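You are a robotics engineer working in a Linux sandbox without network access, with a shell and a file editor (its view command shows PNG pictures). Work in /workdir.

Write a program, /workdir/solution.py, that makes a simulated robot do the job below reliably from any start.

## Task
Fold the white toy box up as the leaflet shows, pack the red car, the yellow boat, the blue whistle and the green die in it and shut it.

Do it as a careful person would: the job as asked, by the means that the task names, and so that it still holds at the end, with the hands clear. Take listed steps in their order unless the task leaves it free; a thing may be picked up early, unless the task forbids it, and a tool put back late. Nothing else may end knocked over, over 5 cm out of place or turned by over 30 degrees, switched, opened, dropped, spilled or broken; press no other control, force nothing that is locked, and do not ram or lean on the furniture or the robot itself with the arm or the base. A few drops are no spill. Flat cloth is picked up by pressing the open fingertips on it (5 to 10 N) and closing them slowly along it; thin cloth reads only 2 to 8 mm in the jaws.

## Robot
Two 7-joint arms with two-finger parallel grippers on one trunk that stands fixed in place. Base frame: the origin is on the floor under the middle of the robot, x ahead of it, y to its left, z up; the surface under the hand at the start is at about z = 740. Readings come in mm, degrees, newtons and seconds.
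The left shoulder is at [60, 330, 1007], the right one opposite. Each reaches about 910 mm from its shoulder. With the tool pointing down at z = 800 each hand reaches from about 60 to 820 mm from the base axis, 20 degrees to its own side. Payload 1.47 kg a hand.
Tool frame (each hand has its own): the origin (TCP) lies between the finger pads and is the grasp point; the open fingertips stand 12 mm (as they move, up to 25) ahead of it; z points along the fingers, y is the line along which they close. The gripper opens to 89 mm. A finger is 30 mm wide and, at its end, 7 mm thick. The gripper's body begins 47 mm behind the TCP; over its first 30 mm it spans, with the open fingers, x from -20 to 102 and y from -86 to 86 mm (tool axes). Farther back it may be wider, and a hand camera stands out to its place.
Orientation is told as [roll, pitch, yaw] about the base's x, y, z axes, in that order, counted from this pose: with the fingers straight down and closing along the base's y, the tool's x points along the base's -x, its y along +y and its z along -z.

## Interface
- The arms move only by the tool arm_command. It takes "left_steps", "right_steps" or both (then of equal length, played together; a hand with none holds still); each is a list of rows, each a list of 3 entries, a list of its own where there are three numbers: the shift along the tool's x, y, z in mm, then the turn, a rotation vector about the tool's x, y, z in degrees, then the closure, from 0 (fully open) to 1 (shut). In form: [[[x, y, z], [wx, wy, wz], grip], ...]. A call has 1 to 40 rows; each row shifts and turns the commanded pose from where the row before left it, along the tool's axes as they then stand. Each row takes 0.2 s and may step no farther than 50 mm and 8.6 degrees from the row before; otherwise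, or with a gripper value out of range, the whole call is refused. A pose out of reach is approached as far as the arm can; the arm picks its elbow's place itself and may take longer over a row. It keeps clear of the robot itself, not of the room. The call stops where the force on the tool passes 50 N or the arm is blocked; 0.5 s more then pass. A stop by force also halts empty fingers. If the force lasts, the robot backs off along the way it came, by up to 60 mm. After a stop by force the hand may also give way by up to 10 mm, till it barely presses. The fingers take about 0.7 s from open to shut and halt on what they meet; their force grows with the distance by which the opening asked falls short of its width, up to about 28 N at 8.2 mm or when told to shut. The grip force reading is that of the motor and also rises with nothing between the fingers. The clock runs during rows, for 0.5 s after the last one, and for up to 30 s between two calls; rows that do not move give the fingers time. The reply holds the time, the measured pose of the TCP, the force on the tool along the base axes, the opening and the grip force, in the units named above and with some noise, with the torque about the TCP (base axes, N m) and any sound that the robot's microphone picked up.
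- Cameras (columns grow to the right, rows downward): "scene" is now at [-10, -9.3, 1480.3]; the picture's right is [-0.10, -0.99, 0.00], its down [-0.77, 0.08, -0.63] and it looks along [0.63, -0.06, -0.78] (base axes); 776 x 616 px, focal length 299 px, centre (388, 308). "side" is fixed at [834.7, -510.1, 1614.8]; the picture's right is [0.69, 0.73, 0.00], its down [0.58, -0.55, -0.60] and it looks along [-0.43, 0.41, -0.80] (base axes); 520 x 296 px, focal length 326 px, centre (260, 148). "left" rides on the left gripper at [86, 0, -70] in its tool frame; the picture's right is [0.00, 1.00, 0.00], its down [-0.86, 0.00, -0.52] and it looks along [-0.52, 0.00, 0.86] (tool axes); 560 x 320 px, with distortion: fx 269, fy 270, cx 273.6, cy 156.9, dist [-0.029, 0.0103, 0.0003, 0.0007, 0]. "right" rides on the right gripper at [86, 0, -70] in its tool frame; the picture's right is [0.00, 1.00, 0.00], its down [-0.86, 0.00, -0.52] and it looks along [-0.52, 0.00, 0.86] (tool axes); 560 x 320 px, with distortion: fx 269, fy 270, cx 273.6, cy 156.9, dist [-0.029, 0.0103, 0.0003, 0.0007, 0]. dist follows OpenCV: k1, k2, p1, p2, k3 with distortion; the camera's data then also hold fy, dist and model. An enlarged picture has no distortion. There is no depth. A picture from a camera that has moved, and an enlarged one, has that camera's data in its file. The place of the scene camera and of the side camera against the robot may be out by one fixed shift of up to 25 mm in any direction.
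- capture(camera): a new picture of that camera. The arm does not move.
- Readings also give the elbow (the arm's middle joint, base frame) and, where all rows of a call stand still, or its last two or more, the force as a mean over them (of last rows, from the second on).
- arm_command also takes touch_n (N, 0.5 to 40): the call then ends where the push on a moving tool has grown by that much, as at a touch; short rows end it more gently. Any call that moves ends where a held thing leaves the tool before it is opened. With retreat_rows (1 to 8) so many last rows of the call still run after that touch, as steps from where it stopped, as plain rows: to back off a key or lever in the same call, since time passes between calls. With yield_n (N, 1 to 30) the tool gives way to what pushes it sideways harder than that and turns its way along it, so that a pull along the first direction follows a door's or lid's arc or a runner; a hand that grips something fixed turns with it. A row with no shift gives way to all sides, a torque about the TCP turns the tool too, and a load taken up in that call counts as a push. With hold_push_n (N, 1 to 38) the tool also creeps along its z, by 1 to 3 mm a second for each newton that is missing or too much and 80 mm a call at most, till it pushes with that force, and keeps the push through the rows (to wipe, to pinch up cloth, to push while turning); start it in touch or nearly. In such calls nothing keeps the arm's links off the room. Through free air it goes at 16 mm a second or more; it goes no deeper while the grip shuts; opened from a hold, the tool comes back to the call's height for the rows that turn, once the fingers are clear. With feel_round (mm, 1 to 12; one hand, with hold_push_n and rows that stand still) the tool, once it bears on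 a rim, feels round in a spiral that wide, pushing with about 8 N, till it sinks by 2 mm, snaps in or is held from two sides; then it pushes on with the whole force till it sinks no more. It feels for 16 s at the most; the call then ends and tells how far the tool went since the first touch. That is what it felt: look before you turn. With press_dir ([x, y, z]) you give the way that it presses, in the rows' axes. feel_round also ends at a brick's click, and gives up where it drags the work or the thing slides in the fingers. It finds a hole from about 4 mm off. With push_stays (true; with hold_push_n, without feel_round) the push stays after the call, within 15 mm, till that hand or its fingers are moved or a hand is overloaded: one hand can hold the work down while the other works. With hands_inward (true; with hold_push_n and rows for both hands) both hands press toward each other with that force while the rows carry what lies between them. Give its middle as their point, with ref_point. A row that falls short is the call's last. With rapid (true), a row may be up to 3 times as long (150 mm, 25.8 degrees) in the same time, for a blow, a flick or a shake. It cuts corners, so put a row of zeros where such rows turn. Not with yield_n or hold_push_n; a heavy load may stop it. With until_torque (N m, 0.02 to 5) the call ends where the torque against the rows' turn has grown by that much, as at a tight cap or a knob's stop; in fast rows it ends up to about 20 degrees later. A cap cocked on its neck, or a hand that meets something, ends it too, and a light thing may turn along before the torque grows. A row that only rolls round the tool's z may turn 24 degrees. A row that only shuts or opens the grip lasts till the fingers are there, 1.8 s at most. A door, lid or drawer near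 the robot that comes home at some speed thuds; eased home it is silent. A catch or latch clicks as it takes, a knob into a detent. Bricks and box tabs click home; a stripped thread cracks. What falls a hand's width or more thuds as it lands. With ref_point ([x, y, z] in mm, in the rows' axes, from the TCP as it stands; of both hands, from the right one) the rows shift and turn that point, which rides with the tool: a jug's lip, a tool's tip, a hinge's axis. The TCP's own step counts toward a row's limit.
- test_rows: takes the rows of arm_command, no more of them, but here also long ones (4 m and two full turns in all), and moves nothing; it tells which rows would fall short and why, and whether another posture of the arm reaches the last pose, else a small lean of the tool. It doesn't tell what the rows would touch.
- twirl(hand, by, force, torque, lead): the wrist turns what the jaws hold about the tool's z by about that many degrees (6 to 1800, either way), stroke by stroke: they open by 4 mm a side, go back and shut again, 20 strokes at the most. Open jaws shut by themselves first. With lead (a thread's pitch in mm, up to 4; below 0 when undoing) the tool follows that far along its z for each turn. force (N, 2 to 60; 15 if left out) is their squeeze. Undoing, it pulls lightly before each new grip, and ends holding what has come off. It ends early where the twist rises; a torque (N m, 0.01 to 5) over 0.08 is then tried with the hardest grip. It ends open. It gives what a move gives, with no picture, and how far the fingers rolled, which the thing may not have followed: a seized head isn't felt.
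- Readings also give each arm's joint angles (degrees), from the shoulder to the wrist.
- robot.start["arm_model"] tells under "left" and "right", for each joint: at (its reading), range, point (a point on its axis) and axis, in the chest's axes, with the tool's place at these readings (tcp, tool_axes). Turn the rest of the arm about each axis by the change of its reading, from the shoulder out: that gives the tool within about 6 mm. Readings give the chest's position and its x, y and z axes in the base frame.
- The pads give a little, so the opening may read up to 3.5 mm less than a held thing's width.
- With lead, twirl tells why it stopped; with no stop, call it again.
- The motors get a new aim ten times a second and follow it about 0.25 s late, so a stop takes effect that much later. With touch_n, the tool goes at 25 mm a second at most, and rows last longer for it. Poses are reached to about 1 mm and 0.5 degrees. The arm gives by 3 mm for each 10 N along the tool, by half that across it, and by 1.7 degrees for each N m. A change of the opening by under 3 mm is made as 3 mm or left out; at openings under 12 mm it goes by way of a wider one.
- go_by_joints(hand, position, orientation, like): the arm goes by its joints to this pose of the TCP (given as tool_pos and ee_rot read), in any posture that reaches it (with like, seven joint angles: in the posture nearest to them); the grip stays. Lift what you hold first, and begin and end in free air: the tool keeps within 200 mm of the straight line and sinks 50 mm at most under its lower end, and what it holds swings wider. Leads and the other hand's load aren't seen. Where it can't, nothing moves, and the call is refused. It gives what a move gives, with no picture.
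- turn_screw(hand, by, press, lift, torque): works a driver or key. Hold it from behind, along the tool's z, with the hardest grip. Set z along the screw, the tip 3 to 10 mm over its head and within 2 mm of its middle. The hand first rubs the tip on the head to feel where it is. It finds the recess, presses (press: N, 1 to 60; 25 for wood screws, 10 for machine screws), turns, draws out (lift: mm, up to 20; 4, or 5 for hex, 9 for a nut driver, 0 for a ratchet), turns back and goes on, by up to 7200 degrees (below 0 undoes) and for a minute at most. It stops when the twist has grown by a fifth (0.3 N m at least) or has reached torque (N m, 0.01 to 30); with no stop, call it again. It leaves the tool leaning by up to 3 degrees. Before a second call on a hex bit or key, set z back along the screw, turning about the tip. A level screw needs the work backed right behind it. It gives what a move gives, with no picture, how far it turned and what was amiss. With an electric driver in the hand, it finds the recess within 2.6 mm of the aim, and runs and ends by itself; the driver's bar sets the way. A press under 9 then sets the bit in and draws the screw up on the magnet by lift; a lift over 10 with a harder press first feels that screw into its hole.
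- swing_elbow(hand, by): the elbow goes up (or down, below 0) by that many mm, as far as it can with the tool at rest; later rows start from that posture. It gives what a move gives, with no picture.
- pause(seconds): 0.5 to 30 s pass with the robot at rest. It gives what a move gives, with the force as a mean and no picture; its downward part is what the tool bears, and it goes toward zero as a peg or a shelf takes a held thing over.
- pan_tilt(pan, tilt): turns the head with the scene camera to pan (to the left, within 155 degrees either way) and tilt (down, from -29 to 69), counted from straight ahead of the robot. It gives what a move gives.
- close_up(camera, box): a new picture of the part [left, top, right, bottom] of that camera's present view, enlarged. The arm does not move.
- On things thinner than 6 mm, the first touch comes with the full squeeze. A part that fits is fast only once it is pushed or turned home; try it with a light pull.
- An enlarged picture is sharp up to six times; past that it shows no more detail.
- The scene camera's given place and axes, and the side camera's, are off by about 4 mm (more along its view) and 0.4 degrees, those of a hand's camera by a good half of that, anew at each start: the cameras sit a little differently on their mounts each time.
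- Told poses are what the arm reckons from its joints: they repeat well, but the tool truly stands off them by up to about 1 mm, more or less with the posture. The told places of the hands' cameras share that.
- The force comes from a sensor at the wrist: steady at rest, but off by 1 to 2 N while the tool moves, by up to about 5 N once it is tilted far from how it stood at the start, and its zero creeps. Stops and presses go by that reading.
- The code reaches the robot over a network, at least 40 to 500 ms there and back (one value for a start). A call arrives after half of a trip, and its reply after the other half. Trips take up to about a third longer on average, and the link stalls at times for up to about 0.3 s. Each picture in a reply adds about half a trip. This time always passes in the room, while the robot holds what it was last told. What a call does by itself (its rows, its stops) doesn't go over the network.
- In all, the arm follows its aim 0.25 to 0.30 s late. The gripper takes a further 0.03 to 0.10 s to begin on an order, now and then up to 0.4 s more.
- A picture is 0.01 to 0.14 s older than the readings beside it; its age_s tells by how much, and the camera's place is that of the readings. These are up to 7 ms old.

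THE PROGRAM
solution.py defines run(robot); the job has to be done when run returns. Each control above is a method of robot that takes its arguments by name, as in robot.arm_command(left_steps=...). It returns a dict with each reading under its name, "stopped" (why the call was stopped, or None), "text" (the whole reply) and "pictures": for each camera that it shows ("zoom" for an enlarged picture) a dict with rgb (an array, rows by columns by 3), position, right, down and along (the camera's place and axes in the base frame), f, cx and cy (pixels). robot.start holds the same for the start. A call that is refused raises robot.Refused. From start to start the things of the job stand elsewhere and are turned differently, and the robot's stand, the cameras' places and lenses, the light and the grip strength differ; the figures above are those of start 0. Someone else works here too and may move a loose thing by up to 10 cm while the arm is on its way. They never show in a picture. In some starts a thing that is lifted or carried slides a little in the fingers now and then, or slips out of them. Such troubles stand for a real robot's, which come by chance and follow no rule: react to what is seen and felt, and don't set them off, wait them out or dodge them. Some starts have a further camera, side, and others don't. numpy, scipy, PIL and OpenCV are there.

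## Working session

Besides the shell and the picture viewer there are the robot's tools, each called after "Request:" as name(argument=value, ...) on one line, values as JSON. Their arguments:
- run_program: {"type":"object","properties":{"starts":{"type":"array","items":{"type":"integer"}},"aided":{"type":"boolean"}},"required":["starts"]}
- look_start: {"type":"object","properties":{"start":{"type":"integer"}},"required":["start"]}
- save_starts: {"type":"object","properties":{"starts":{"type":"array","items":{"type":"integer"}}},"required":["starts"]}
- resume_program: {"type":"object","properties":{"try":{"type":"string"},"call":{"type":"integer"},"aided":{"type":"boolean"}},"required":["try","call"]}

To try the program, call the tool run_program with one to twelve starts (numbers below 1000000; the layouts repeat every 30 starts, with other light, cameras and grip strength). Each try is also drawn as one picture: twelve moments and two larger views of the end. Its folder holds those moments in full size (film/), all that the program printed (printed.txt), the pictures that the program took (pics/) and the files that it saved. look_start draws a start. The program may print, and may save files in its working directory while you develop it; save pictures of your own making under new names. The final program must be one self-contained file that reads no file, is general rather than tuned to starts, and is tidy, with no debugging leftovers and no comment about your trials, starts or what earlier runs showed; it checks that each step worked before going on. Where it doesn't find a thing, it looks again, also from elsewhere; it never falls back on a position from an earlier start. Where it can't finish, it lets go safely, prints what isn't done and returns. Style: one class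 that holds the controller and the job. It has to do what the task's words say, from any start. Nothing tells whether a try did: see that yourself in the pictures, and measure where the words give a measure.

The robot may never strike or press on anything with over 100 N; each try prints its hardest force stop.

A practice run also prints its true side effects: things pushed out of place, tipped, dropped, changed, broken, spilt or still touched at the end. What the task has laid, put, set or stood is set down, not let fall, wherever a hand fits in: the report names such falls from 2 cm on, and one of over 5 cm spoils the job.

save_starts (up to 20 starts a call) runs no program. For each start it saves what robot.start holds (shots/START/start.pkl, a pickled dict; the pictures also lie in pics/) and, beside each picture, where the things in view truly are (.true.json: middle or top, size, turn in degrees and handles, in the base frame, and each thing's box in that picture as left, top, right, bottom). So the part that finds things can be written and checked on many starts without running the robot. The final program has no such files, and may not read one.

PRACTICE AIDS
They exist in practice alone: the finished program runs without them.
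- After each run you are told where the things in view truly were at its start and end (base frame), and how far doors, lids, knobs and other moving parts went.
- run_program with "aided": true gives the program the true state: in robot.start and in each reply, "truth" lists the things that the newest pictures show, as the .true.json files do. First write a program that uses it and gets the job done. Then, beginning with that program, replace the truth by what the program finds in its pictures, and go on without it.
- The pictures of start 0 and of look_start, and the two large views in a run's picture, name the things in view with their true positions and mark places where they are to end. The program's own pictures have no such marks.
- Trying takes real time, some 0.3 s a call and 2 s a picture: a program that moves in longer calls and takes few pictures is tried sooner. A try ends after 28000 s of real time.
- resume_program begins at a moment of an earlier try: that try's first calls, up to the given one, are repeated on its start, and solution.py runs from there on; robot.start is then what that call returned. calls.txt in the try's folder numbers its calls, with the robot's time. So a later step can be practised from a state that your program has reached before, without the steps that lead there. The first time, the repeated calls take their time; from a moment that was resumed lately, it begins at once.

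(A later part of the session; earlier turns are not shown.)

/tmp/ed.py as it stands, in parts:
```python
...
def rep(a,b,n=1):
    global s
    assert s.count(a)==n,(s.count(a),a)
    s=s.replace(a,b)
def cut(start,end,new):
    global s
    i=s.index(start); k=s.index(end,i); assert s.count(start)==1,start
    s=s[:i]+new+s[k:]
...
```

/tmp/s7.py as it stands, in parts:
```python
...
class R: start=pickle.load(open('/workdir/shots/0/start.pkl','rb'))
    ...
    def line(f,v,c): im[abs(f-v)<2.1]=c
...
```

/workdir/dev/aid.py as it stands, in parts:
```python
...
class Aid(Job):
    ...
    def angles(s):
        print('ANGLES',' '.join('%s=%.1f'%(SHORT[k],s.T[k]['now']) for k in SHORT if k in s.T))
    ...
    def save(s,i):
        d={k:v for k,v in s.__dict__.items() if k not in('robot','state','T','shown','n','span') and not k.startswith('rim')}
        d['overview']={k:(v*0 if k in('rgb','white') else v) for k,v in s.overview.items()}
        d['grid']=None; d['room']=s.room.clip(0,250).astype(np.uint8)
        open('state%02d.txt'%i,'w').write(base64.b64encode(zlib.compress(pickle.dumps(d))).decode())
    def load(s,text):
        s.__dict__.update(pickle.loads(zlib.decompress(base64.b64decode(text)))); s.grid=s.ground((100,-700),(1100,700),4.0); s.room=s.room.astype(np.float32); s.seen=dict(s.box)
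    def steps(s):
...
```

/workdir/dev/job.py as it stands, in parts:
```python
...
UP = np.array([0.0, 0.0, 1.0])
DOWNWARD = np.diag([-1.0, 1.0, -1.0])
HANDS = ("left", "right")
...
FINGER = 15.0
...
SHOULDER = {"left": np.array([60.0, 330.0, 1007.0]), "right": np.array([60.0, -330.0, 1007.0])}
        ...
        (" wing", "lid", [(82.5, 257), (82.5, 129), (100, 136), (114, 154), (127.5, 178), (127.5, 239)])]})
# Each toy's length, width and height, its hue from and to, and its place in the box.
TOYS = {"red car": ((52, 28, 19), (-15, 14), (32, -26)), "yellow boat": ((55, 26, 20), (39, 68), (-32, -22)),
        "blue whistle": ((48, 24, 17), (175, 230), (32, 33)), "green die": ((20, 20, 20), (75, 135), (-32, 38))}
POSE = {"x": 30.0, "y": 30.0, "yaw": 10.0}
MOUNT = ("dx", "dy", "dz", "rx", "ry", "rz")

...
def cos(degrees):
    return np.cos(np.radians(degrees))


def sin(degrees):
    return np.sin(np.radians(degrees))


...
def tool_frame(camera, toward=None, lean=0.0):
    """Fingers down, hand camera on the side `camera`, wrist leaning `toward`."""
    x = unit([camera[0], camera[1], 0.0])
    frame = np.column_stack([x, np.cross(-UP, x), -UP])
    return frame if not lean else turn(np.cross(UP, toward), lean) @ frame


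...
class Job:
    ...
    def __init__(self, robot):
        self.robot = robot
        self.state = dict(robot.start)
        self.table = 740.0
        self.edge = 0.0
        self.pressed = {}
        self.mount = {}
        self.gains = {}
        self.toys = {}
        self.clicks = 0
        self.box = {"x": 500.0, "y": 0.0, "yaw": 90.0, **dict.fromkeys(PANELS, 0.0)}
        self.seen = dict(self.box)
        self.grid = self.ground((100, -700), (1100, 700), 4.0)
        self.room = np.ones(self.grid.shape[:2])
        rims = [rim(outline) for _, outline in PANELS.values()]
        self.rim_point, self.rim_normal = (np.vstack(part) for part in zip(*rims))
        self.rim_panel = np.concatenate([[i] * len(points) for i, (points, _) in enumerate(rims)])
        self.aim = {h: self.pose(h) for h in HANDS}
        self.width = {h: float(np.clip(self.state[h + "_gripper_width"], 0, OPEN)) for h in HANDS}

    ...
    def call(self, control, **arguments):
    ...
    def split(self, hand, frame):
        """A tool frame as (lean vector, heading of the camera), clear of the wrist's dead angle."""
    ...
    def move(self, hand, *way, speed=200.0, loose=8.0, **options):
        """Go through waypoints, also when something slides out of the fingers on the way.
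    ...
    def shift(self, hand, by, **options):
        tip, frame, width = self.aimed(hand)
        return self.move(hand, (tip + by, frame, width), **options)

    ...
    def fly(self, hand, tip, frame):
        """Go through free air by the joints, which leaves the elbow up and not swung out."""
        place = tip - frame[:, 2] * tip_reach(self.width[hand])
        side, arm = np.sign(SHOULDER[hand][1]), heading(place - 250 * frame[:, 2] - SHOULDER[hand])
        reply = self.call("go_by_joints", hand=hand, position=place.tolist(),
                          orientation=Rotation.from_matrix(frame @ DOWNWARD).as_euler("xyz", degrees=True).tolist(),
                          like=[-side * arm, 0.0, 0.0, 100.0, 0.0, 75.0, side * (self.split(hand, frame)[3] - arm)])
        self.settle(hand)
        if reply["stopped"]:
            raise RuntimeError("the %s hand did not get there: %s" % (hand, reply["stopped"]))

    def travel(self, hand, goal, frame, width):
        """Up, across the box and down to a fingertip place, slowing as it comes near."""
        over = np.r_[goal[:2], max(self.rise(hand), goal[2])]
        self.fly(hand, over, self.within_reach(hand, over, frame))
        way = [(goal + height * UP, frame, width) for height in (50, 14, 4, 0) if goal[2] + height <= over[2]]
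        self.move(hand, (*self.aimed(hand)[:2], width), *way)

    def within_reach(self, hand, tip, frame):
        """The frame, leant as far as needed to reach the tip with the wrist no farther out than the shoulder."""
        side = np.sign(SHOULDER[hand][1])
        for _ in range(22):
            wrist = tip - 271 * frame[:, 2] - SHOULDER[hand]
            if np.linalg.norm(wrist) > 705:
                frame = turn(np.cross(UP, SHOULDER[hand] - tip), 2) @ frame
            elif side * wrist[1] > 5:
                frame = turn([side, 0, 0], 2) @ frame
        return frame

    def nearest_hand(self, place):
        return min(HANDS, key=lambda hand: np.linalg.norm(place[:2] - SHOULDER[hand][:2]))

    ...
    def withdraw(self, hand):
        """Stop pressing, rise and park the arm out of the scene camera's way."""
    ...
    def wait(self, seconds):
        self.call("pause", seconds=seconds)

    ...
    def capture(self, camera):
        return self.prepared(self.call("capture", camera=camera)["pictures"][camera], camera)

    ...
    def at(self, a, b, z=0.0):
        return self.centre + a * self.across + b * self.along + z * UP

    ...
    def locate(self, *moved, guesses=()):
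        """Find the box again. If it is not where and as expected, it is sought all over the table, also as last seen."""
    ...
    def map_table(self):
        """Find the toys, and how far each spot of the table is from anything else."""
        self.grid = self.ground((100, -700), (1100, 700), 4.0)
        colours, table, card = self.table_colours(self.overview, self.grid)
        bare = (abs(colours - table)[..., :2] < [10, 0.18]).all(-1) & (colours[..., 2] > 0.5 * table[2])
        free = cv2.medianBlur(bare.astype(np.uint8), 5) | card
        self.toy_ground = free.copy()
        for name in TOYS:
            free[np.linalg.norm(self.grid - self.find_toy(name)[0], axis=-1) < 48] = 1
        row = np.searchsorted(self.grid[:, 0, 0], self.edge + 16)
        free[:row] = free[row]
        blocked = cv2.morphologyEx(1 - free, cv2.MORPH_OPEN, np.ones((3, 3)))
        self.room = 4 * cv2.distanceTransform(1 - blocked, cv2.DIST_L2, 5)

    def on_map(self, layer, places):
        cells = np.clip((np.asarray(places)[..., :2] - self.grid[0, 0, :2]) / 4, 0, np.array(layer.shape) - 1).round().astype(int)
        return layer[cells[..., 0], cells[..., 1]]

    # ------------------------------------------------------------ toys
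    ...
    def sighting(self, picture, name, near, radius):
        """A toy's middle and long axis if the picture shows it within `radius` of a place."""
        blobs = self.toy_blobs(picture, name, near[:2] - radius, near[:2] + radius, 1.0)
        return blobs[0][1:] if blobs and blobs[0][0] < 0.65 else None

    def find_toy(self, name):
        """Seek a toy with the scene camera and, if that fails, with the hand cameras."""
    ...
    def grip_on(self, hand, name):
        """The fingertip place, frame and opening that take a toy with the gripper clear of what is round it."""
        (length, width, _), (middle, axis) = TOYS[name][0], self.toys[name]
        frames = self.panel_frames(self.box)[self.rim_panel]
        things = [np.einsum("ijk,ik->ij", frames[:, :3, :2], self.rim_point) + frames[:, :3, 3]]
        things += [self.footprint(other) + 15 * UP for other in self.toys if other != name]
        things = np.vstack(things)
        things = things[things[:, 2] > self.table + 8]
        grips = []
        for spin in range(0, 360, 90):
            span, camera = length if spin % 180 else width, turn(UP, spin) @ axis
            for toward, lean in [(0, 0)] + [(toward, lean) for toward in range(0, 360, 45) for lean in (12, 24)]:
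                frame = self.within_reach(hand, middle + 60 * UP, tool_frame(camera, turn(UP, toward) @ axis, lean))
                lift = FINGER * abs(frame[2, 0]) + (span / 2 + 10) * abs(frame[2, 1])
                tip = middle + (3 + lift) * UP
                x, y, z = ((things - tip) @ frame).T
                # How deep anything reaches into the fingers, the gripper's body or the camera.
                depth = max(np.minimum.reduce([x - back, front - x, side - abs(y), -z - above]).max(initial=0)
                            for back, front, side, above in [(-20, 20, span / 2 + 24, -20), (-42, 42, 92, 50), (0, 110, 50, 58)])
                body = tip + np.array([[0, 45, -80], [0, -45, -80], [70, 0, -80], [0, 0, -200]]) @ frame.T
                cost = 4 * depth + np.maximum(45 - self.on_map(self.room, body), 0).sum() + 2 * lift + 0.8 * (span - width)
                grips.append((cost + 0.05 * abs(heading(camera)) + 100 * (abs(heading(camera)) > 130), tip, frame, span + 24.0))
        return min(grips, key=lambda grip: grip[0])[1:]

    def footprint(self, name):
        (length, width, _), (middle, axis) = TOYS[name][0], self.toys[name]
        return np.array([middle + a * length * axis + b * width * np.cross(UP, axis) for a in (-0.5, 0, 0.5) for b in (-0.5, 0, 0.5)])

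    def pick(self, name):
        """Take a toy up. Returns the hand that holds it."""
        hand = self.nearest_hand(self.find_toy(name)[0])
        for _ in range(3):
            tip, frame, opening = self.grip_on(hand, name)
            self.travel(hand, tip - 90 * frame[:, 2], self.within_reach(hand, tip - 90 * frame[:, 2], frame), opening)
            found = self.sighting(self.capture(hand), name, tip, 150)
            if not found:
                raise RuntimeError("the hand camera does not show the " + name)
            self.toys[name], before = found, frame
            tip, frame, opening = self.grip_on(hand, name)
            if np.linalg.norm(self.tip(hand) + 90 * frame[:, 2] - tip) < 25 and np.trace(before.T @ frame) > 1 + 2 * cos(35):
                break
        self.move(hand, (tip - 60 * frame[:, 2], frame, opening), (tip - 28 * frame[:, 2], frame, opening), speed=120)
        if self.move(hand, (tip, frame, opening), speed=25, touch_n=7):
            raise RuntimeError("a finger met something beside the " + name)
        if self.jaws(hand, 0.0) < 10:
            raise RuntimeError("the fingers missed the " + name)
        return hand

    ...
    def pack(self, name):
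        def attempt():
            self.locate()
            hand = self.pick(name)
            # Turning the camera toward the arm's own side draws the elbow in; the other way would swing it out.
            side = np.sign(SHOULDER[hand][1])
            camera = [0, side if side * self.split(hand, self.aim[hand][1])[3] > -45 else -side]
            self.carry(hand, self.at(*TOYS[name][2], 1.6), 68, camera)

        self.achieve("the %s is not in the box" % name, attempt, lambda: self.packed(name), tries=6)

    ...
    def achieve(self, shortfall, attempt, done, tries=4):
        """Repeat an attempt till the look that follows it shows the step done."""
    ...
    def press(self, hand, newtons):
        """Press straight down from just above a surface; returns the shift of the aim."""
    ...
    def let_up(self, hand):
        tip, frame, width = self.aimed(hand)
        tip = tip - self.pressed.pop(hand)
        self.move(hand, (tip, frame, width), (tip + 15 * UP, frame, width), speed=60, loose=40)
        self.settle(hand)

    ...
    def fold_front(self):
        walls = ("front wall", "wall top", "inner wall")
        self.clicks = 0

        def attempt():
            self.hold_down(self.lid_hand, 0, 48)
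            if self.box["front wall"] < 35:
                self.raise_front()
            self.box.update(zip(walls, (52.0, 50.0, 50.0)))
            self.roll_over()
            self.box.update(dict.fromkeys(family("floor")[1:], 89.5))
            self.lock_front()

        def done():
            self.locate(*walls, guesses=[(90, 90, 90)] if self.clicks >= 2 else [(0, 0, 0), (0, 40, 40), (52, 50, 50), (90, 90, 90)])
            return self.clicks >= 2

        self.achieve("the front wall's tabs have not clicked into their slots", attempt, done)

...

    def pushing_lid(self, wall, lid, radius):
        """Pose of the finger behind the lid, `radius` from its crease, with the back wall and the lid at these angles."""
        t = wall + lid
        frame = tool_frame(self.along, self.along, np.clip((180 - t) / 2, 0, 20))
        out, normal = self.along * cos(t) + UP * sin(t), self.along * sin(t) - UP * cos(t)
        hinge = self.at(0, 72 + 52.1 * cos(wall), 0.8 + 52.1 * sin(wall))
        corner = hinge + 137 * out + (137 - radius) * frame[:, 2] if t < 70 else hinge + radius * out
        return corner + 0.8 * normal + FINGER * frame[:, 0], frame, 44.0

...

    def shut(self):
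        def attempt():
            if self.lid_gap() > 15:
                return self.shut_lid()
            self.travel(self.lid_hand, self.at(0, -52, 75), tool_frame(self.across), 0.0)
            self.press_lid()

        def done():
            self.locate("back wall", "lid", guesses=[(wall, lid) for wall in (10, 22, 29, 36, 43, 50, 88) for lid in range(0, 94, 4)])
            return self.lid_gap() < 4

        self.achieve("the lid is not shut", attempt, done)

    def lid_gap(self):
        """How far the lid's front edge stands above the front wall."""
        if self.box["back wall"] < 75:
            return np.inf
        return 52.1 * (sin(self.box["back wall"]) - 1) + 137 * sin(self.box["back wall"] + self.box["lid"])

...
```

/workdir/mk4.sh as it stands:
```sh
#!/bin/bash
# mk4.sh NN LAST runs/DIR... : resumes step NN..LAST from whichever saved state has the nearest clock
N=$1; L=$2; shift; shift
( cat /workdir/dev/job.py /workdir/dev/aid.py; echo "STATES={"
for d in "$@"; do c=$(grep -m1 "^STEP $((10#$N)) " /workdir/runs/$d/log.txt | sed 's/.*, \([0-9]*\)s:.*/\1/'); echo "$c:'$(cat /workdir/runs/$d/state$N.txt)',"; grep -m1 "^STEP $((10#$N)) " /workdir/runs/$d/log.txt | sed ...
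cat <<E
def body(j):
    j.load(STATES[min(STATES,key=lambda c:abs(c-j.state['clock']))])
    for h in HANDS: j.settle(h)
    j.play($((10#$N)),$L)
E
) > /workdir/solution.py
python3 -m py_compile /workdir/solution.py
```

```bash
cd /workdir && for s in 18 42 43 49 34; do echo == $s; awk '/^STEP 5/{f=1} /^STEP 6/{f=0} f' runs/073_start$s/log.txt | sed "s/\[('hardest.*//; s/ e[0-9]* / /" | cut -c1-190 | tail -n 19 | head -15; done
```

```text
== 18
236 449s l[ 21.  -58.3  36.6] w33.5 L[-1  0  3] R[-3 -1 35] Rs=85 Rfe=90 top=10 in=113 Ls=85 Lfe=90   
237 450s l[ 21.6 -58.3  32.6] w33.5 L[-1  0  5] R[-2 -1 34] top=12 in=117   
238 451s l[ 22.3 -57.7  27.5] w29.9 L[ 0 -2  6] R[-2 -1 34] fw=90 top=20 in=119   
239 453s l[ 22.5 -59.8  20.4] w26.3 L[ 1 -2  4] R[-2 -1 34] Rs=86 top=30 Ls=86   
240 455s r[ 0.7 49.6 23.4] w0.0 L[ 0 -1  2] R[0 0 0] in=120 box[505  53 741] -180/0  
241 456s r[  0.9  50.  156.2] w0.0 L[0 0 1] R[0 0 0]  box[505  53 741] -179/0  
242 459s go_by_joints r[-106.2  363.   279.8] w0.0 L[0 0 0] R[0 0 0] top=28   
243 460s l[ 21.6 -64.   16.7] w20.9 L[ 0 -2  2] R[0 0 0] top=30 in=127 box[505  52 741] -180/0  
244 461s l[ 21.4 -70.1  16.9] w14.0 L[0 0 1] R[0 0 0] Rs=88 top=40 Ls=88 box[505  55 741] -180/0  
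245 464s l[ 26.1 -70.1  31.5] w13.7 L[0 0 0] R[1 0 0]  box[512  55 743] 180/1 stopped in row 6 (left hand): the held thing left the tool; the comman 
246 464s l[ 24.9 -70.2  32.3] w13.7 L[0 0 0] R[1 0 0] in=126 box[511  55 744] 180/1  
247 466s l[ 25.3 -69.8  23. ] w13.7 L[0 1 4] R[0 0 0] top=42 box[512  55 741] 180/0  
248 470s l[ 25.9 -69.1  18.2] w6.5 L[ 1  1 10] R[0 0 0] top=55 in=124 box[513  50 742] -179/1  
249 473s l[ 26.3 -69.   14. ] w6.5 L[-7  1 36] R[1 0 0] Rs=89 bw=-2 top=92 in=88 Ls=89   [('heard', 'click, click')]
250 476s l[ 26.2 -67.5  13.7] w22.3 L[-3  0 31] R[1 0 0] bw=-1   
== 42
251 416s l[ 21.8 -56.9  30.1] w31.2 L[-2  1 12] R[-2 -1 34] in=113 top=21 Rs=85   
252 418s l[ 20.3 -59.2  18.6] w26.8 L[1 0 0] R[-1 -2  4] Rfe=90 in=118 top=31 fw=90 Rs=87 Ls=87 Lfe=90  stopped in row 1 (left hand): the held thing left the tool; the comman 
253 419s l[ 20.6 -60.5  17.8] w26.4 L[ 0 -2  2] R[-1 -1  3] in=120   
254 420s r[-0.1 48.5 16.3] w0.0 L[0 0 1] R[0 0 0]  box[505  51 741] -179/0  
255 422s r[  0.2  48.3 156. ] w0.0 L[0 0 0] R[0 0 0]    
256 423s go_by_joints r[-108.6  361.8  280.4] w0.0 L[0 0 0] R[ 0  1 -1] in=121 top=30   
257 424s l[ 20.7 -63.   16. ] w18.0 L[ 0 -1  3] R[0 0 0] in=127 top=34 box[505  49 741] -179/0  
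258 426s l[ 20.2 -69.4  15.4] w12.8 L[0 0 0] R[0 0 0] in=126 top=43 Rs=88 Ls=88 box[505  53 741] -179/0  
259 427s l[ 24.1 -68.9  32.2] w12.8 L[ 0  0 -1] R[0 0 0]  box[511  53 744] 180/2 stopped in row 6 (left hand): the held thing left the tool; the comman 
260 428s l[ 24.6 -69.6  32.1] w12.8 L[ 0  0 -1] R[0 0 0]  box[512  54 744] 180/2  
261 429s l[ 24.9 -70.2  21.6] w12.8 L[0 1 4] R[0 0 0] top=44 box[512  54 741] 180/0  
262 433s l[ 26.3 -67.7  20.2] w6.4 L[-2  0 10] R[0 0 0] in=125 top=55 box[515  48 741] -179/0  
263 436s l[ 26.9 -68.   20. ] w6.4 L[-7  1 35] R[0 0 0] in=123 top=56 bw=-1 box[515  48 742] -179/1  
264 440s l[ 25.5 -66.9  13. ] w8.4 L[-7  1 39] R[0 0 0] in=84 top=95 Rs=90 Ls=90   [('heard', 'click, click')]
265 442s l[ 26.  -66.8  13.3] w22.4 L[-4 -1 29] R[0 0 0]  box[516  48 743] -179/1  
== 43
261 438s l[ 21.3 -57.4  32.4] w33.5 L[ 0 -1  7] R[-2  0 34] in=113 top=15 box[372  52 741] -179/0  
262 439s l[ 21.5 -57.3  24.5] w30.0 L[ 2 -1  6] R[-2 -1 34] Lfe=90 Rs=86 in=115 Ls=86 fw=90 Rfe=90 top=26   
263 441s l[ 20.3 -59.4  19. ] w26.5 L[1 0 0] R[-1 -1  3] in=117 top=33  stopped in row 1 (left hand): the held thing left the tool; the comman 
264 442s l[ 20.5 -60.6  17.9] w26.5 L[ 0 -2  2] R[-1 -1  4] Rs=87 in=119 Ls=87   
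265 443s r[ 0.1 48.  16.2] w0.0 L[0 0 2] R[0 0 0] top=32 box[372  54 741] -179/0  
266 445s r[ -0.   48.6 156.1] w0.0 L[0 0 1] R[0 1 0]  box[371  54 741] -179/0  
267 446s go_by_joints r[ 24.  366.5 279.7] w0.0 L[0 0 0] R[-1  0 -1] in=120 top=30   
268 448s l[ 20.5 -64.   15.7] w18.8 L[ 1 -1  2] R[0 0 0] in=127 top=34 box[371  53 741] -179/0  
269 449s l[ 20.6 -69.6  15.4] w12.5 L[0 0 0] R[0 0 0] Rs=88 Ls=88 top=43 box[371  55 742] -179/0  
270 451s l[ 25.7 -69.4  31.5] w12.0 L[1 0 0] R[0 0 0] in=126 top=45 box[379  55 744] 180/2  
271 452s l[ 25.1 -69.8  20.7] w15.2 L[1 0 2] R[0 0 0] top=42 box[379  57 741] -180/0 stopped in row 2 (left hand): the held thing left the tool; the comman 
272 453s l[ 25.1 -70.   20.6] w13.2 L[1 0 1] R[0 0 0] top=44 box[379  56 741] -180/0  
273 457s l[ 25.3 -68.5  17.6] w6.5 L[-1  2 11] R[0 0 0] in=124 fw=90 top=56 box[380  51 741] -179/0  
274 461s l[ 25.5 -67.3  13.7] w6.8 L[-5  7 37] R[0 0 0] bw=-1 Rs=89 in=90 Ls=89 top=91 box[380  50 742] -180/1  [('heard', 'click, click')]
275 463s l[ 25.6 -65.4  13.4] w22.5 L[-3  4 30] R[0 0 0] bw=0 box[380  50 741] -180/0  
== 49
296 493s l[ 21.7 -58.1  24.7] w30.1 L[ 1 -2  4] R[-1 -1  4] in=116   
297 494s l[ 21.5 -59.2  20.6] w26.8 L[ 1 -2  5] R[-2 -1  4] in=119 top=29 box[508  51 741] -179/0  
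298 495s r[ 1.4 48.6  3.2] w0.0 L[ 0 -1  1] R[0 0 1] Rs=87 top=30 Ls=87  stopped in row 1 (left hand): the held thing left the tool; the comman 
299 497s r[ 1.1 47.5 17.3] w0.0 L[0 0 0] R[0 0 0] top=29   
300 499s r[  0.9  48.8 154.7] w0.0 L[0 0 0] R[0 0 0] in=120   
301 501s go_by_joints r[-112.4  362.4  279.8] w0.0 L[0 0 0] R[0 0 0] top=28   
302 502s l[ 20.7 -63.5  16.2] w19.6 L[ 0 -1  2] R[0 0 0] in=127 top=32 box[507  51 741] -179/0 stopped in row 2 (left hand): the held thing left the tool; the comman 
303 503s l[ 20.5 -64.   15.8] w19.6 L[0 0 2] R[0 0 0]  box[507  52 741] -179/0  
304 504s l[ 19.9 -69.   15.2] w14.8 L[0 0 0] R[0 0 0] Rs=88 top=39 fw=90 Ls=88 box[506  55 741] -179/0  
305 506s l[ 24.9 -69.7  32.9] w14.4 L[0 1 0] R[0 0 0]  box[515  56 745] -180/2  
306 508s l[ 25.1 -70.2  22.1] w14.4 L[0 1 1] R[0 0 0] top=41 box[515  56 741] -180/0 stopped in row 2 (left hand): the held thing left the tool; the comman 
307 509s l[ 25.2 -70.2  22.1] w14.4 L[-1  2  3] R[0 0 0]    
308 513s l[ 25.6 -70.3  17.6] w6.5 L[-1  2 12] R[0 0 0] bw=-1 in=124 top=56 box[516  51 742] -180/1  
309 517s l[ 25.3 -70.1  13.4] w6.8 L[-7  3 38] R[0 0 0] Rs=89 in=89 top=91 Ls=89   [('heard', 'click, click')]
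310 519s l[ 26.  -68.1  13.4] w21.6 L[-5  2 30] R[0 0 0] bw=-0 box[516  51 741] -180/0  
== 34
270 423s r[ 21.7 -58.8  26.5] w29.3 L[-4  2 39] R[0 2 5] Lfe=90 Ls=86 fw=90 top=25 in=114 Rs=86 Rfe=90   
271 424s r[ 21.6 -60.   19.9] w26.4 L[-4  1 38] R[1 0 6] top=32 in=116   
272 425s l[ 0.5 47.4  2.7] w0.0 L[-2  0  4] R[0 0 1] Ls=87 in=117 Rs=87  stopped in row 2 (right hand): the held thing left the tool; the comma 
273 427s l[ 0.3 47.2 21.6] w0.0 L[0 0 0] R[0 0 0]    
274 429s l[ -0.1  47.4 155.9] w0.0 L[ 0 -1  0] R[0 0 0] in=119   
275 430s go_by_joints l[-77.  363.6 280. ] w0.0 L[0 0 0] R[0 0 0] top=30 box[475 -50 741] -1/0  
276 432s r[ 20.1 -64.   15.1] w19.1 L[0 0 0] R[0 0 0] Ls=88 top=33 in=128 box[474 -52 741] -1/0 stopped in row 2 (right hand): the held thing left the tool; the comma 
277 433s r[ 20.  -64.   15.1] w18.7 L[0 0 0] R[0 0 0] Rs=88 box[474 -51 741] -1/0  
278 435s r[ 18.6 -69.4  15.5] w14.7 L[0 0 0] R[0 0 0] top=39 box[473 -55 742] -1/0  
279 436s r[ 23.1 -69.9  31.9] w14.7 L[0 0 0] R[-2  2 -1] bw=1 box[481 -56 745] 0/2 stopped in row 6 (right hand): the held thing left the tool; the comma 
280 437s r[ 25.1 -69.   31.7] w14.7 L[0 0 0] R[-2  2 -1] in=127 box[483 -55 745] 0/2  
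281 438s r[ 25.6 -70.2  22.8] w14.7 L[0 0 1] R[-1  1  3] bw=-0 top=40 box[483 -55 741] 0/0  
282 443s r[ 25.2 -70.   17.3] w6.4 L[0 0 1] R[-4  0 11] fw=90 top=56 in=124 box[482 -51 741] 0/0  
283 446s r[ 25.1 -70.   13.5] w6.8 L[0 0 1] R[-9 -1 36] bw=-1 Ls=89 top=90 in=90 Rs=89 box[482 -51 742] 0/1  [('heard', 'click, click')]
284 448s r[ 25.4 -68.1  13.1] w21.6 L[0 0 0] R[-5  2 28] Lfe=91 in=89 Rfe=91 box[483 -51 741] 0/0  
```

```bash
cd /workdir && for r in 061_start3 063_start11 063_start3 063_start7 073_start18 073_start31 073_start35 073_start39 073_start42; do echo == $r; grep -B4 -A14 "toy slipped out" runs/$r/log.txt | grep -E "held thing|slipped|TOY .* scene|STEP|thud" | sed "s/\[('hardest.*//" | cut -c1-150 | head -9; done; grep -l thud runs/0[6-7]*/log.txt
```

```text
== 061_start3
413 727s r[156.4  37.8  72.5] w0.0 e208 L[ 0 -1  0] R[0 0 0]   stopped in row 15 (right hand): the held thing left the tool; the comm 
Trying again: the toy slipped out
  TOY 420 scene yellow boat misfit 0.70 [631.8 -37.9] err[  4.8   8.1 -59.8]
  TOY 421 scene yellow boat misfit 2.19 [502.8 367. ] err[-124.2  413.    36.1]
  TOY 428 scene yellow boat misfit 0.69 [631.6 -37.9] err[  4.6   8.1 -59.8]
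  TOY 429 scene yellow boat misfit 2.20 [502.7 366.8] err[-124.3  412.8   33.6]
476 807s r[-32.4 -23.1  25.5] w0.0 e207 L[-1 -1  0] R[ 0 -1  2]   stopped in row 29 (right hand): the held thing left the tool; the comm 
Trying again: the toy slipped out
  TOY 483 scene yellow boat misfit 0.69 [483.9  59.2] err[5.9 1.2 0.6]
== 063_start11
418 843s l[  82.5 -276.9   75.8] w0.0 e291 L[0 0 0] R[ 0 -1 -1]   stopped in row 20 (left hand): the held thing left the tool; the comma 
Trying again: the toy slipped out
  TOY 425 scene red car misfit 0.55 [602.4 332.5] err[-4.6  0.5  1.1]
  TOY 428 scene red car misfit 0.53 [602.9 332.5] err[-4.1  0.5  0.6]
== 063_start3
85 103s r[182.9 395.1  41.4] w0.0 e328 L[0 0 0] R[0 0 0]   stopped in row 6 (right hand): the held thing left the tool; the comma 
Trying again: the toy slipped out
  TOY 92 scene yellow boat misfit 0.20 [ 535.6 -297.6] err[-0.4 -0.6 18.1]
  TOY 94 scene yellow boat misfit 0.19 [ 535.5 -297.6] err[-0.5 -0.6 17.5]
== 063_start7
424 738s r[-79.5 430.1  71.4] w0.0 e338 L[ 0 -1  0] R[ 0  1 -1]   stopped in row 3 (right hand): the held thing left the tool; the comma 
Trying again: the toy slipped out
  TOY 431 scene blue whistle misfit 0.11 [ 434.2 -405.7] err[ 1.2 -4.7 15.7]
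  TOY 434 scene blue whistle misfit 0.12 [ 434.  -405.6] err[ 1.  -4.6 13. ]
445 768s r[-88.4 437.   65.2] w0.0 e333 L[ 0 -1  1] R[ 0  1 -1]   stopped in row 3 (right hand): the held thing left the tool; the comma 
Trying again: the toy slipped out
  TOY 452 scene blue whistle misfit 0.18 [ 430.8 -409.5] err[-2.2 -2.5 26.9]
  TOY 455 scene blue whistle misfit 0.19 [ 430.8 -409.5] err[-2.2 -2.5 27.2]
== 073_start18
422 797s r[138.7 356.3  82.4] w0.0 e309 L[0 0 0] R[1 0 0]   stopped in row 9 (right hand): the held thing left the tool; the comma 
Trying again: the toy slipped out
  TOY 429 scene blue whistle misfit 0.26 [ 611.3 -320.2] err[-4.7  4.8 27.6]
  TOY 432 scene blue whistle misfit 0.26 [ 611.3 -320.3] err[-4.7  4.7 26.3]
== 073_start31
432 805s r[32.2 33.5 63.6] w0.0 e258 L[0 0 0] R[0 0 0]   stopped in row 21 (right hand): the held thing left the tool; the comm 
Trying again: the toy slipped out
  TOY 439 scene blue whistle misfit 0.27 [578.9 -12.2] err[4.9 1.8 3.7]
STEP 14 at call 439, 814s: pack the green die
  TOY 441 scene green die misfit 0.24 [679.2 366.1] err[  1.2   0.1 -80.5]
  TOY 444 scene green die misfit 0.27 [679.  366.1] err[  1.    0.1 -79.6]
== 073_start35
429 736s r[159.2 189.8  81.5] w0.0 e248 L[0 0 0] R[0 0 0]   stopped in row 10 (right hand): the held thing left the tool; the comm 
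Trying again: the toy slipped out
  TOY 436 scene blue whistle misfit 0.18 [ 725.2 -221.5] err[-2.8 -0.5 -0.3]
  TOY 439 scene blue whistle misfit 0.17 [ 725.1 -221.5] err[-2.9 -0.5 -0.3]
== 073_start39
422 859s r[  17.5 -106.5   73.6] w0.0 e291 L[0 0 0] R[ 0  0 -1]   stopped in row 12 (right hand): the held thing left the tool; the comm 
Trying again: the toy slipped out
  TOY 429 scene blue whistle misfit 0.14 [ 466.5 -204.9] err[-2.5  6.1 24.3]
  TOY 432 scene blue whistle misfit 0.14 [ 466.6 -205. ] err[-2.4  6.  17.4]
== 073_start42
442 747s r[186.4 123.3  67.5] w0.0 e210 L[0 0 0] R[ 0 -1 -1]   stopped in row 21 (right hand): the held thing left the tool; the comm 
Trying again: the toy slipped out
  TOY 449 scene blue whistle misfit 0.19 [ 714.8 -128. ] err[-2.2  2.  28. ]
  TOY 452 scene blue whistle misfit 0.20 [ 714.8 -128.1] err[-2.2  1.9 28. ]
runs/063_start17/log.txt
```

```bash
cd /workdir && python3 - <<'EOF'
import cv2,glob,numpy as np,pickle,zlib,base64
ims=[]
for r in sorted(glob.glob('/workdir/runs/073_start*')):
    im=cv2.imread(r+'/room.png',0); im=np.where(im>0,np.minimum(im.astype(int)+80,255),0).astype(np.uint8)
    cv2.putText(im,r[-2:],(150,20),0,0.7,255,2)
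    for y in (495,600,-495): cv2.line(im,(int(349-(y+700)/4),0),(int(349-(y+700)/4),250),128,1)
    ims.append(im)
cv2.imwrite('/tmp/a.png',np.vstack([np.hstack(ims[i:i+4]) for i in (0,4,8)]))
EOF
```

```text
(no output)
```

View /tmp/a.png

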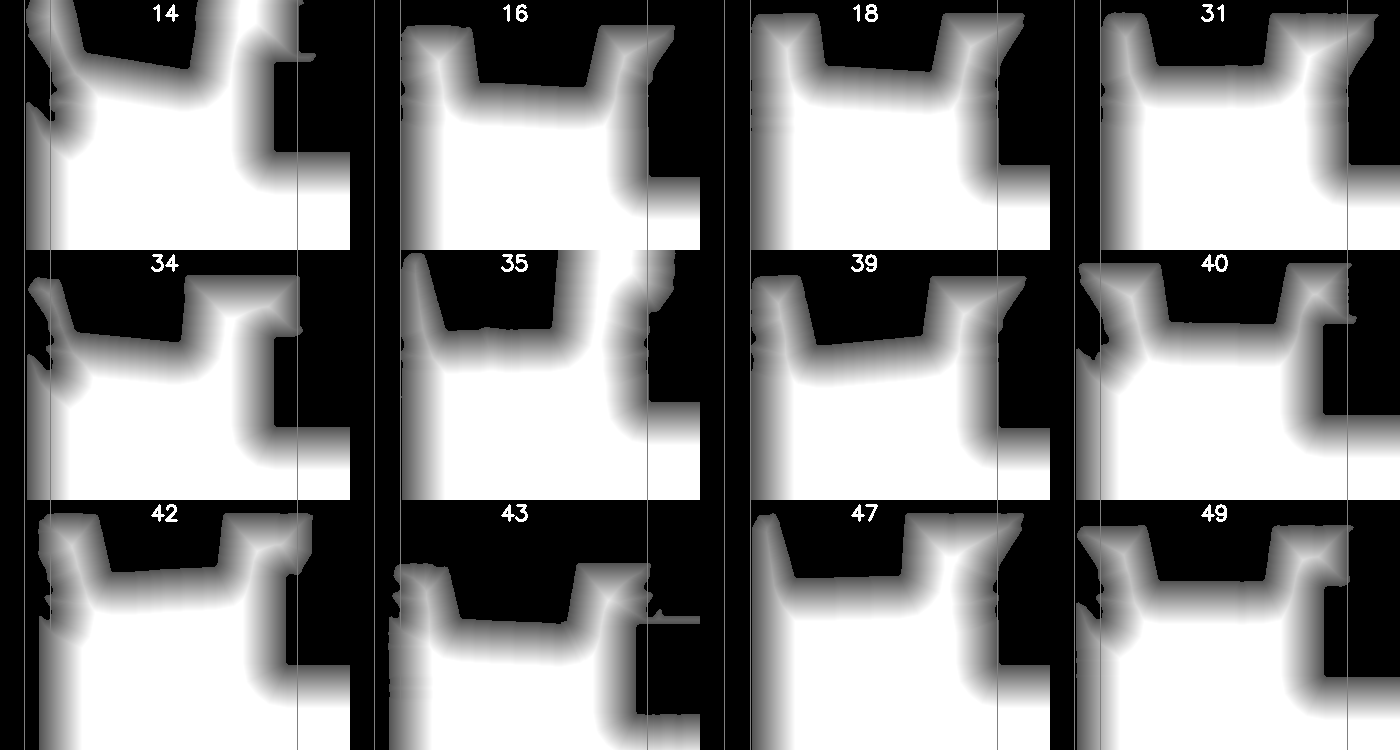

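```bash
cd /workdir && cat /tmp/ed.py; cp dev/job.py dev/job_073.py; python3 - <<'EOF'
exec(open('/tmp/ed.py').read())
rep('''# Each toy's length, width and height, its hue from and to, and its place in the box.
TOYS = {"red car": ((52, 28, 19), (-15, 14), (32, -26)), "yellow boat": ((55, 26, 20), (39, 68), (-32, -22)),
        "blue whistle": ((48, 24, 17), (175, 230), (32, 33)), "green die": ((20, 20, 20), (75, 135), (-32, 38))}''',
'''# Each toy's length, width and height, its hue from and to, and its place in the box.
TOYS = {"red car": ((52, 28, 19), (-15, 14), (20, -34)), "yellow boat": ((55, 26, 20), (39, 68), (-32, 24)),
        "blue whistle": ((48, 24, 17), (175, 230), (32, 28)), "green die": ((20, 20, 20), (75, 135), (-42, -36))}
# Held by its wheels, the car can swing about an axle.
HELD_END_TO_END = ("red car",)''')
rep('''        self.toys = {}
        self.clicks = 0
''','''        self.toys = {}
        self.grips = []
        self.clicks = 0
        self.leeway = dict.fromkeys(HANDS, 5.0)
''')
rep('''        reply = self.call("go_by_joints", hand=hand, position=place.tolist(),
                          orientation=Rotation.from_matrix(frame @ DOWNWARD).as_euler("xyz", degrees=True).tolist(),
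                          like=[-side * arm, 0.0, 0.0, 100.0, 0.0, 75.0, side * (self.split(hand, frame)[3] - arm)])
''','''        try:
            reply = self.call("go_by_joints", hand=hand, position=place.tolist(),
                              orientation=Rotation.from_matrix(frame @ DOWNWARD).as_euler("xyz", degrees=True).tolist(),
                              like=[-side * arm, 0.0, 0.0, 100.0, 0.0, 75.0, side * (self.split(hand, frame)[3] - arm)])
        except RuntimeError:
            return self.move(hand, (tip, frame, self.width[hand]), loose=20)
''')
rep('''"""The frame, leant as far as needed to reach the tip with the wrist no farther out than the shoulder."""''',
'''"""The frame, leant as far as needed to reach the tip with the arm clear of a wall at the table's end."""''')
rep('elif side * wrist[1] > 5:','elif side * wrist[1] > self.leeway[hand]:')
rep('''        self.room = 4 * cv2.distanceTransform(1 - blocked, cv2.DIST_L2, 5)
''','''        self.room = 4 * cv2.distanceTransform(1 - blocked, cv2.DIST_L2, 5)
        for hand in HANDS:
            ys = self.grid[0, :, 1] * np.sign(SHOULDER[hand][1])
            end = ys[(ys > 300) & (self.room[0] < 1)].min(initial=700)
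            self.leeway[hand] = max(end - 150 - abs(SHOULDER[hand][1]), 5.0)
''')
rep('''        """The fingertip place, frame and opening that take a toy with the gripper clear of what is round it."""
        (length, width, _), (middle, axis) = TOYS[name][0], self.toys[name]
''','''        """The fingertip place, frame and opening that take a toy with the gripper clear of what is round it.

        Grips that have been tried on it where it lies are shunned."""
        (length, width, _), (middle, axis) = TOYS[name][0], self.toys[name]
        tried = [camera for place, camera in self.grips if np.linalg.norm(place - middle) < 30]
''')
rep('for lean in (12, 24)]:','for lean in (12, 24, 36)]:')
rep('''                cost = 4 * depth + np.maximum(45 - self.on_map(self.room, body), 0).sum() + 2 * lift + 0.8 * (span - width)
''','''                cost = 4 * depth + np.maximum(45 - self.on_map(self.room, body), 0).sum() + 2 * lift + 3 * span * abs(frame[2, 1])
                cost += 1.5 * abs(span - self.usual_span(name)) + 30 * sum(camera @ other > 0.7 for other in tried)
''')
rep('''    def footprint(self, name):''','''    def usual_span(self, name):
        return TOYS[name][0][0 if name in HELD_END_TO_END else 1]

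    def footprint(self, name):''')
cut('''    def pick(self, name):''','''        self.move(hand, (tip - 60 * frame[:, 2], frame, opening)''','''    def pick(self, name):
        """Take a toy up. Returns the hand that holds it."""
        hand = self.nearest_hand(self.find_toy(name)[0])
        for _ in range(3):
            tip, frame, opening = self.grip_on(hand, name)
            self.travel(hand, tip - 90 * frame[:, 2], self.within_reach(hand, tip - 90 * frame[:, 2], frame), opening)
            found = self.sighting(self.capture(hand), name, tip, 150)
            if not found:
                break
            self.toys[name], before = found, frame
            tip, frame, opening = self.grip_on(hand, name)
            if np.linalg.norm(self.tip(hand) + 90 * frame[:, 2] - tip) < 25 and np.trace(before.T @ frame) > 1 + 2 * cos(35):
                break
        self.grips.append((self.toys[name][0], frame[:, 0]))
        if not found:
            raise RuntimeError("the hand camera does not show the " + name)
''')
rep('''            camera = [0, side if side * self.split(hand, self.aim[hand][1])[3] > -45 else -side]
''','''            camera = [0, side if side * self.split(hand, self.aim[hand][1])[3] > -45 else -side]
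            if abs(self.state[hand + "_gripper_width"] - self.usual_span(name)) > 14:
                camera = [1, 0]
''')
rep('''        walls = ("front wall", "wall top", "inner wall")
        self.clicks = 0
''','''        walls = ("front wall", "wall top", "inner wall")
''')
cut('''    def pushing_lid(self''','''    def shut(self):''','''    def astride(self, fingertip, lean, side):
        """Pose with the jaws open along the box and the leading (side 1) or the rear (side -1) fingertip at a place."""
        frame = tool_frame(self.across, self.along, lean)
        return fingertip + side * 33 * frame[:, 1] * np.sign(frame[:, 1] @ self.along), frame, 66.0

    def pushing_lid(self, wall, lid, radius):
        """The leading finger behind the lid, `radius` from its crease, with the back wall and the lid at these angles."""
        t = wall + lid
        lean = np.clip(0.6 * t, 15, 47)
        place = self.at(0, 80 + 52.1 * cos(wall) + radius * cos(t), 52.1 * sin(wall) + radius * sin(t))
        return self.astride(place - (25 * (self.along * sin(lean) + UP * cos(lean)) if t < 70 else 0), lean, 1)

    def hooked(self, lid):
        """The leading finger holds the lid at this angle; the rear one, behind the back wall, keeps the box from sliding."""
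        return self.astride(self.at(0, 74.3, 45), 96 - lid, -1)

    def tucking(self, b, z, lean=35):
        """Pose with the fingers' leading corner at this place before the front wall."""
        frame = tool_frame(-self.along, -self.along, lean)
        return self.at(0, b, z) + FINGER * frame[:, 0], frame, 0.0

    def raise_lid(self):
        """Stand the back wall up and tip the lid forward, while the other hand pins the front wall."""
        wall, lid = self.box["back wall"], self.box["lid"]
        if lid < 20:
            way = [(t, 0, 137) for t in range(20, 66, 15)] + [(80, 0, 112), (90, 10, 75), (90, 30, 58)]
        else:
            # A lid that is already bent is pushed low down, so that the back wall stands up before the wings come down.
            way = [(wall - 10, lid, 35), (70, 35, 30), (90, 30, 30), (90, 42, 52)]
        self.travel(self.front_hand, *self.tucking(-64, 61, 20))
        self.pressed[self.front_hand] = self.press(self.front_hand, 15)
        tip, frame, width = self.pushing_lid(*way[0])
        self.travel(self.lid_hand, tip + 25 * self.along, frame, width)
        self.move(self.lid_hand, *[self.pushing_lid(*state) for state in way], self.hooked(49), speed=70)
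        self.let_up(self.front_hand)
        self.move(self.front_hand, self.tucking(-100, 80, 25), self.tucking(-135, 125), speed=100)

    def shut_lid(self):
        """Swing the lid over, and tuck its flap in with the other hand."""
        worker, helper = self.lid_hand, self.front_hand
        if self.box["back wall"] + self.box["lid"] < 125:
            self.raise_lid()
        else:
            tip, frame, width = self.hooked(49)
            self.travel(worker, tip + 25 * self.along, frame, width)
            self.travel(helper, *self.tucking(-135, 125))
        self.move(worker, self.hooked(49), self.hooked(58), self.hooked(66), speed=20)
        sweep = [(-118, 142), (-88, 140), (-89, 108), (-84, 90), (-72, 78), (-55, 72)]
        self.move(helper, *[self.tucking(b, z) for b, z in sweep], speed=40)
        if self.move(worker, self.hooked(72), self.hooked(76), speed=10, touch_n=10):
            raise RuntimeError("the flap does not go in")
        self.move(helper, self.tucking(-70, 72), self.tucking(-135, 120, 25), speed=50)
        self.withdraw(helper)
        self.move(worker, self.hooked(83), self.hooked(90), speed=15)
        self.wait(10)
        self.shift(worker, 25 * UP + 5 * self.along, speed=20)

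    def press_lid(self):
        """Press on the lid's front edge till the flap is in to its end."""
        hand = self.lid_hand
        self.travel(hand, self.at(0, -42, 80), tool_frame(self.along), 44.0)
        self.shift(hand, -33.5 * UP, speed=20, loose=12)
        self.wait(15)
        self.shift(hand, 25 * UP, speed=20)
        self.wait(5)

''')
cut('''    def shut(self):''','''    def lid_gap(self):''','''    def shut(self):
        def attempt():
            if self.lid_gap() > 15:
                self.shut_lid()
            self.press_lid()

        def done():
            self.locate("back wall", "lid", guesses=[(wall, lid) for wall in (10, 22, 29, 36, 43, 50, 88) for lid in range(0, 94, 4)])
            return self.lid_gap() < 4

        self.achieve("the lid is not shut", attempt, done)

''')
save()
EOF
sed -i 's/s.grid=s.ground((100,-700),(1100,700),4.0); s.room=s.room.astype(np.float32); s.seen=dict(s.box)/s.grid=s.ground((100,-700),(1100,700),4.0); s.room=s.room.astype(np.float32); s.seen=dict(s.box); s.leeway={h:max((lambda ys:ys[(ys>300)\&(s.room[0]<1)].min(initial=700))(s.grid[0,:,1]*np.sign(SHOULDER[h][1]))-480,5.) for h in HANDS}/' dev/aid.py
./mk4.sh 16 16 073_start16 073_start18 073_start47 073_start43
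```

```text
s=open('/workdir/dev/job.py').read()
def rep(a,b,n=1):
    global s
    assert s.count(a)==n,(s.count(a),a)
    s=s.replace(a,b)
def cut(start,end,new):
    global s
    i=s.index(start); k=s.index(end,i); assert s.count(start)==1,start
    s=s[:i]+new+s[k:]
def save(): open('/workdir/dev/job.py','w').write(s)073_start16 STEP 16 at call 476, 765s: shut the lid
073_start18 STEP 16 at call 473, 866s: shut the lid
073_start47 STEP 16 at call 501, 843s: shut the lid
073_start43 STEP 16 at call 486, 818s: shut the lid
```

Request:
resume_program(try="073_start16", call=476, aided=true)

```text
start 16: the program ran to its end; ended at 864 s after 29 calls; force stops 0; side effects: none; picture: runs/075_start16/film.png
truly, at the start (base frame, mm): white toy box middle [612.0, 48.0, 741.0], turned 177.0 degrees; red car middle [690.0, 305.0, 749.0], turned 59.0 degrees; white toy box inside top [612.0, 47.0, 742.0], turned 177.0 degrees; yellow boat middle [521.0, -322.0, 750.0], turned 27.0 degrees; blue whistle middle [411.0, 7.0, 748.0], turned 69.0 degrees; green die middle [428.0, 402.0, 750.0], turned 22.0 degrees; white toy box right back ear middle [496.0, -44.0, 741.0], turned to 0.0 degrees (shut 90.0, open 0.0); white toy box right lid wing middle [500.0, -143.0, 741.0], turned to 0.0 degrees (shut 90.0, open 0.0); white toy box lid middle [603.0, -144.0, 741.0], turned to 0.0 degrees (shut 90.0, open 0.0); white toy box back wall middle [607.0, -50.0, 741.0], turned to -0.0 degrees (shut 90.0, open 0.0); white toy box right front ear middle [505.0, 152.0, 741.0], turned to -0.0 degrees (shut 90.0, open 0.0); white toy box right side middle [500.0, 54.0, 741.0], turned to -0.0 degrees (shut 90.0, open 0.0); white toy box inner wall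 middle [619.0, 203.0, 741.0], turned to -0.0 degrees (shut 90.0, open 0.0); white toy box lid flap middle [598.0, -234.0, 741.0], turned to 0.0 degrees (shut 90.0, open 0.0); white toy box wall top middle [618.0, 175.0, 741.0], turned to -0.0 degrees (shut 90.0, open 0.0); white toy box front wall middle [617.0, 146.0, 741.0], turned to -0.0 degrees (shut 90.0, open 0.0)
truly, at the end (base frame, mm): white toy box middle [519.0, 56.0, 741.0], turned 179.0 degrees; red car middle [551.0, 87.0, 751.0], turned 90.0 degrees; white toy box inside top [519.0, 55.0, 742.0], turned 179.0 degrees; yellow boat middle [485.0, 84.0, 752.0], turned -85.0 degrees; blue whistle middle [553.0, 21.0, 750.0], turned 73.0 degrees; green die middle [486.0, 10.0, 752.0], turned 1.0 degrees; white toy box wall top middle [520.0, 126.0, 793.0], turned to 88.3 degrees (shut 90.0, open 0.0); white toy box right front ear middle [463.0, 126.0, 767.0], turned to 89.6 degrees (shut 90.0, open 0.0); white toy box front wall middle [520.0, 128.0, 767.0], turned to 89.5 degrees (shut 90.0, open 0.0); white toy box inner wall middle [520.0, 123.0, 768.0], turned to 90.9 degrees (shut 90.0, open 0.0); white toy box lid flap middle [520.0, 119.0, 766.0], turned to 85.5 degrees (shut 90.0, open 0.0); white toy box left front ear middle [577.0, 125.0, 767.0], turned to 89.6 degrees (shut 90.0, open 0.0); white toy box right side middle [433.0, 57.0, 767.0], turned to 90.0 degrees (shut 90.0, open 0.0); white toy box right lid wing middle [437.0, 54.0, 770.0], turned to 91.7 degrees (shut 90.0, open 0.0); white toy box lid middle [519.0, 50.0, 790.0], turned to 94.4 degrees (shut 90.0, open 0.0); white axle pin middle [503.0, -590.0, 759.0], turned 0.0 degrees
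truly, parts that move: white toy box right back ear turns from 90 (shut) to 0 (open) degrees: 0 at the start, -24.3 to 153.7 on the way, 89.6 at the end; white toy box right lid wing turns from 90 (shut) to 0 (open) degrees: 0 at the start, 0 to 154.8 on the way, 91.7 at the end; white toy box lid turns from 90 (shut) to 0 (open) degrees: 0 at the start, -0.9 to 94.4 on the way, 94.4 at the end; white toy box back wall turns from 90 (shut) to 0 (open) degrees: -0 at the start, -0.9 to 90.5 on the way, 87.7 at the end; white toy box right front ear turns from 90 (shut) to 0 (open) degrees: -0 at the start, -24.4 to 150 on the way, 89.6 at the end; white toy box right side turns from 90 (shut) to 0 (open) degrees: -0 at the start, -0 to 147.8 on the way, 90 at the end; white toy box inner wall turns from 90 (shut) to 0 (open) degrees: -0 at the start, -0 to 131.8 on the way, 90.9 at the end; white toy box lid flap turns from 90 (shut) to 0 (open) degrees: 0 at the start, 0 to 140 on the way, 85.5 at the end
The box is folded, packed and shut.
ANGLES Rs=90.0 Ls=89.4 fw=89.5 top=88.3 in=90.9 bw=87.7 lid=94.4 flap=85.5 Lw=91.8 Rw=91.7 Lfe=89.6 Rfe=89.6 Lbe=89.5 Rbe=89.6
```

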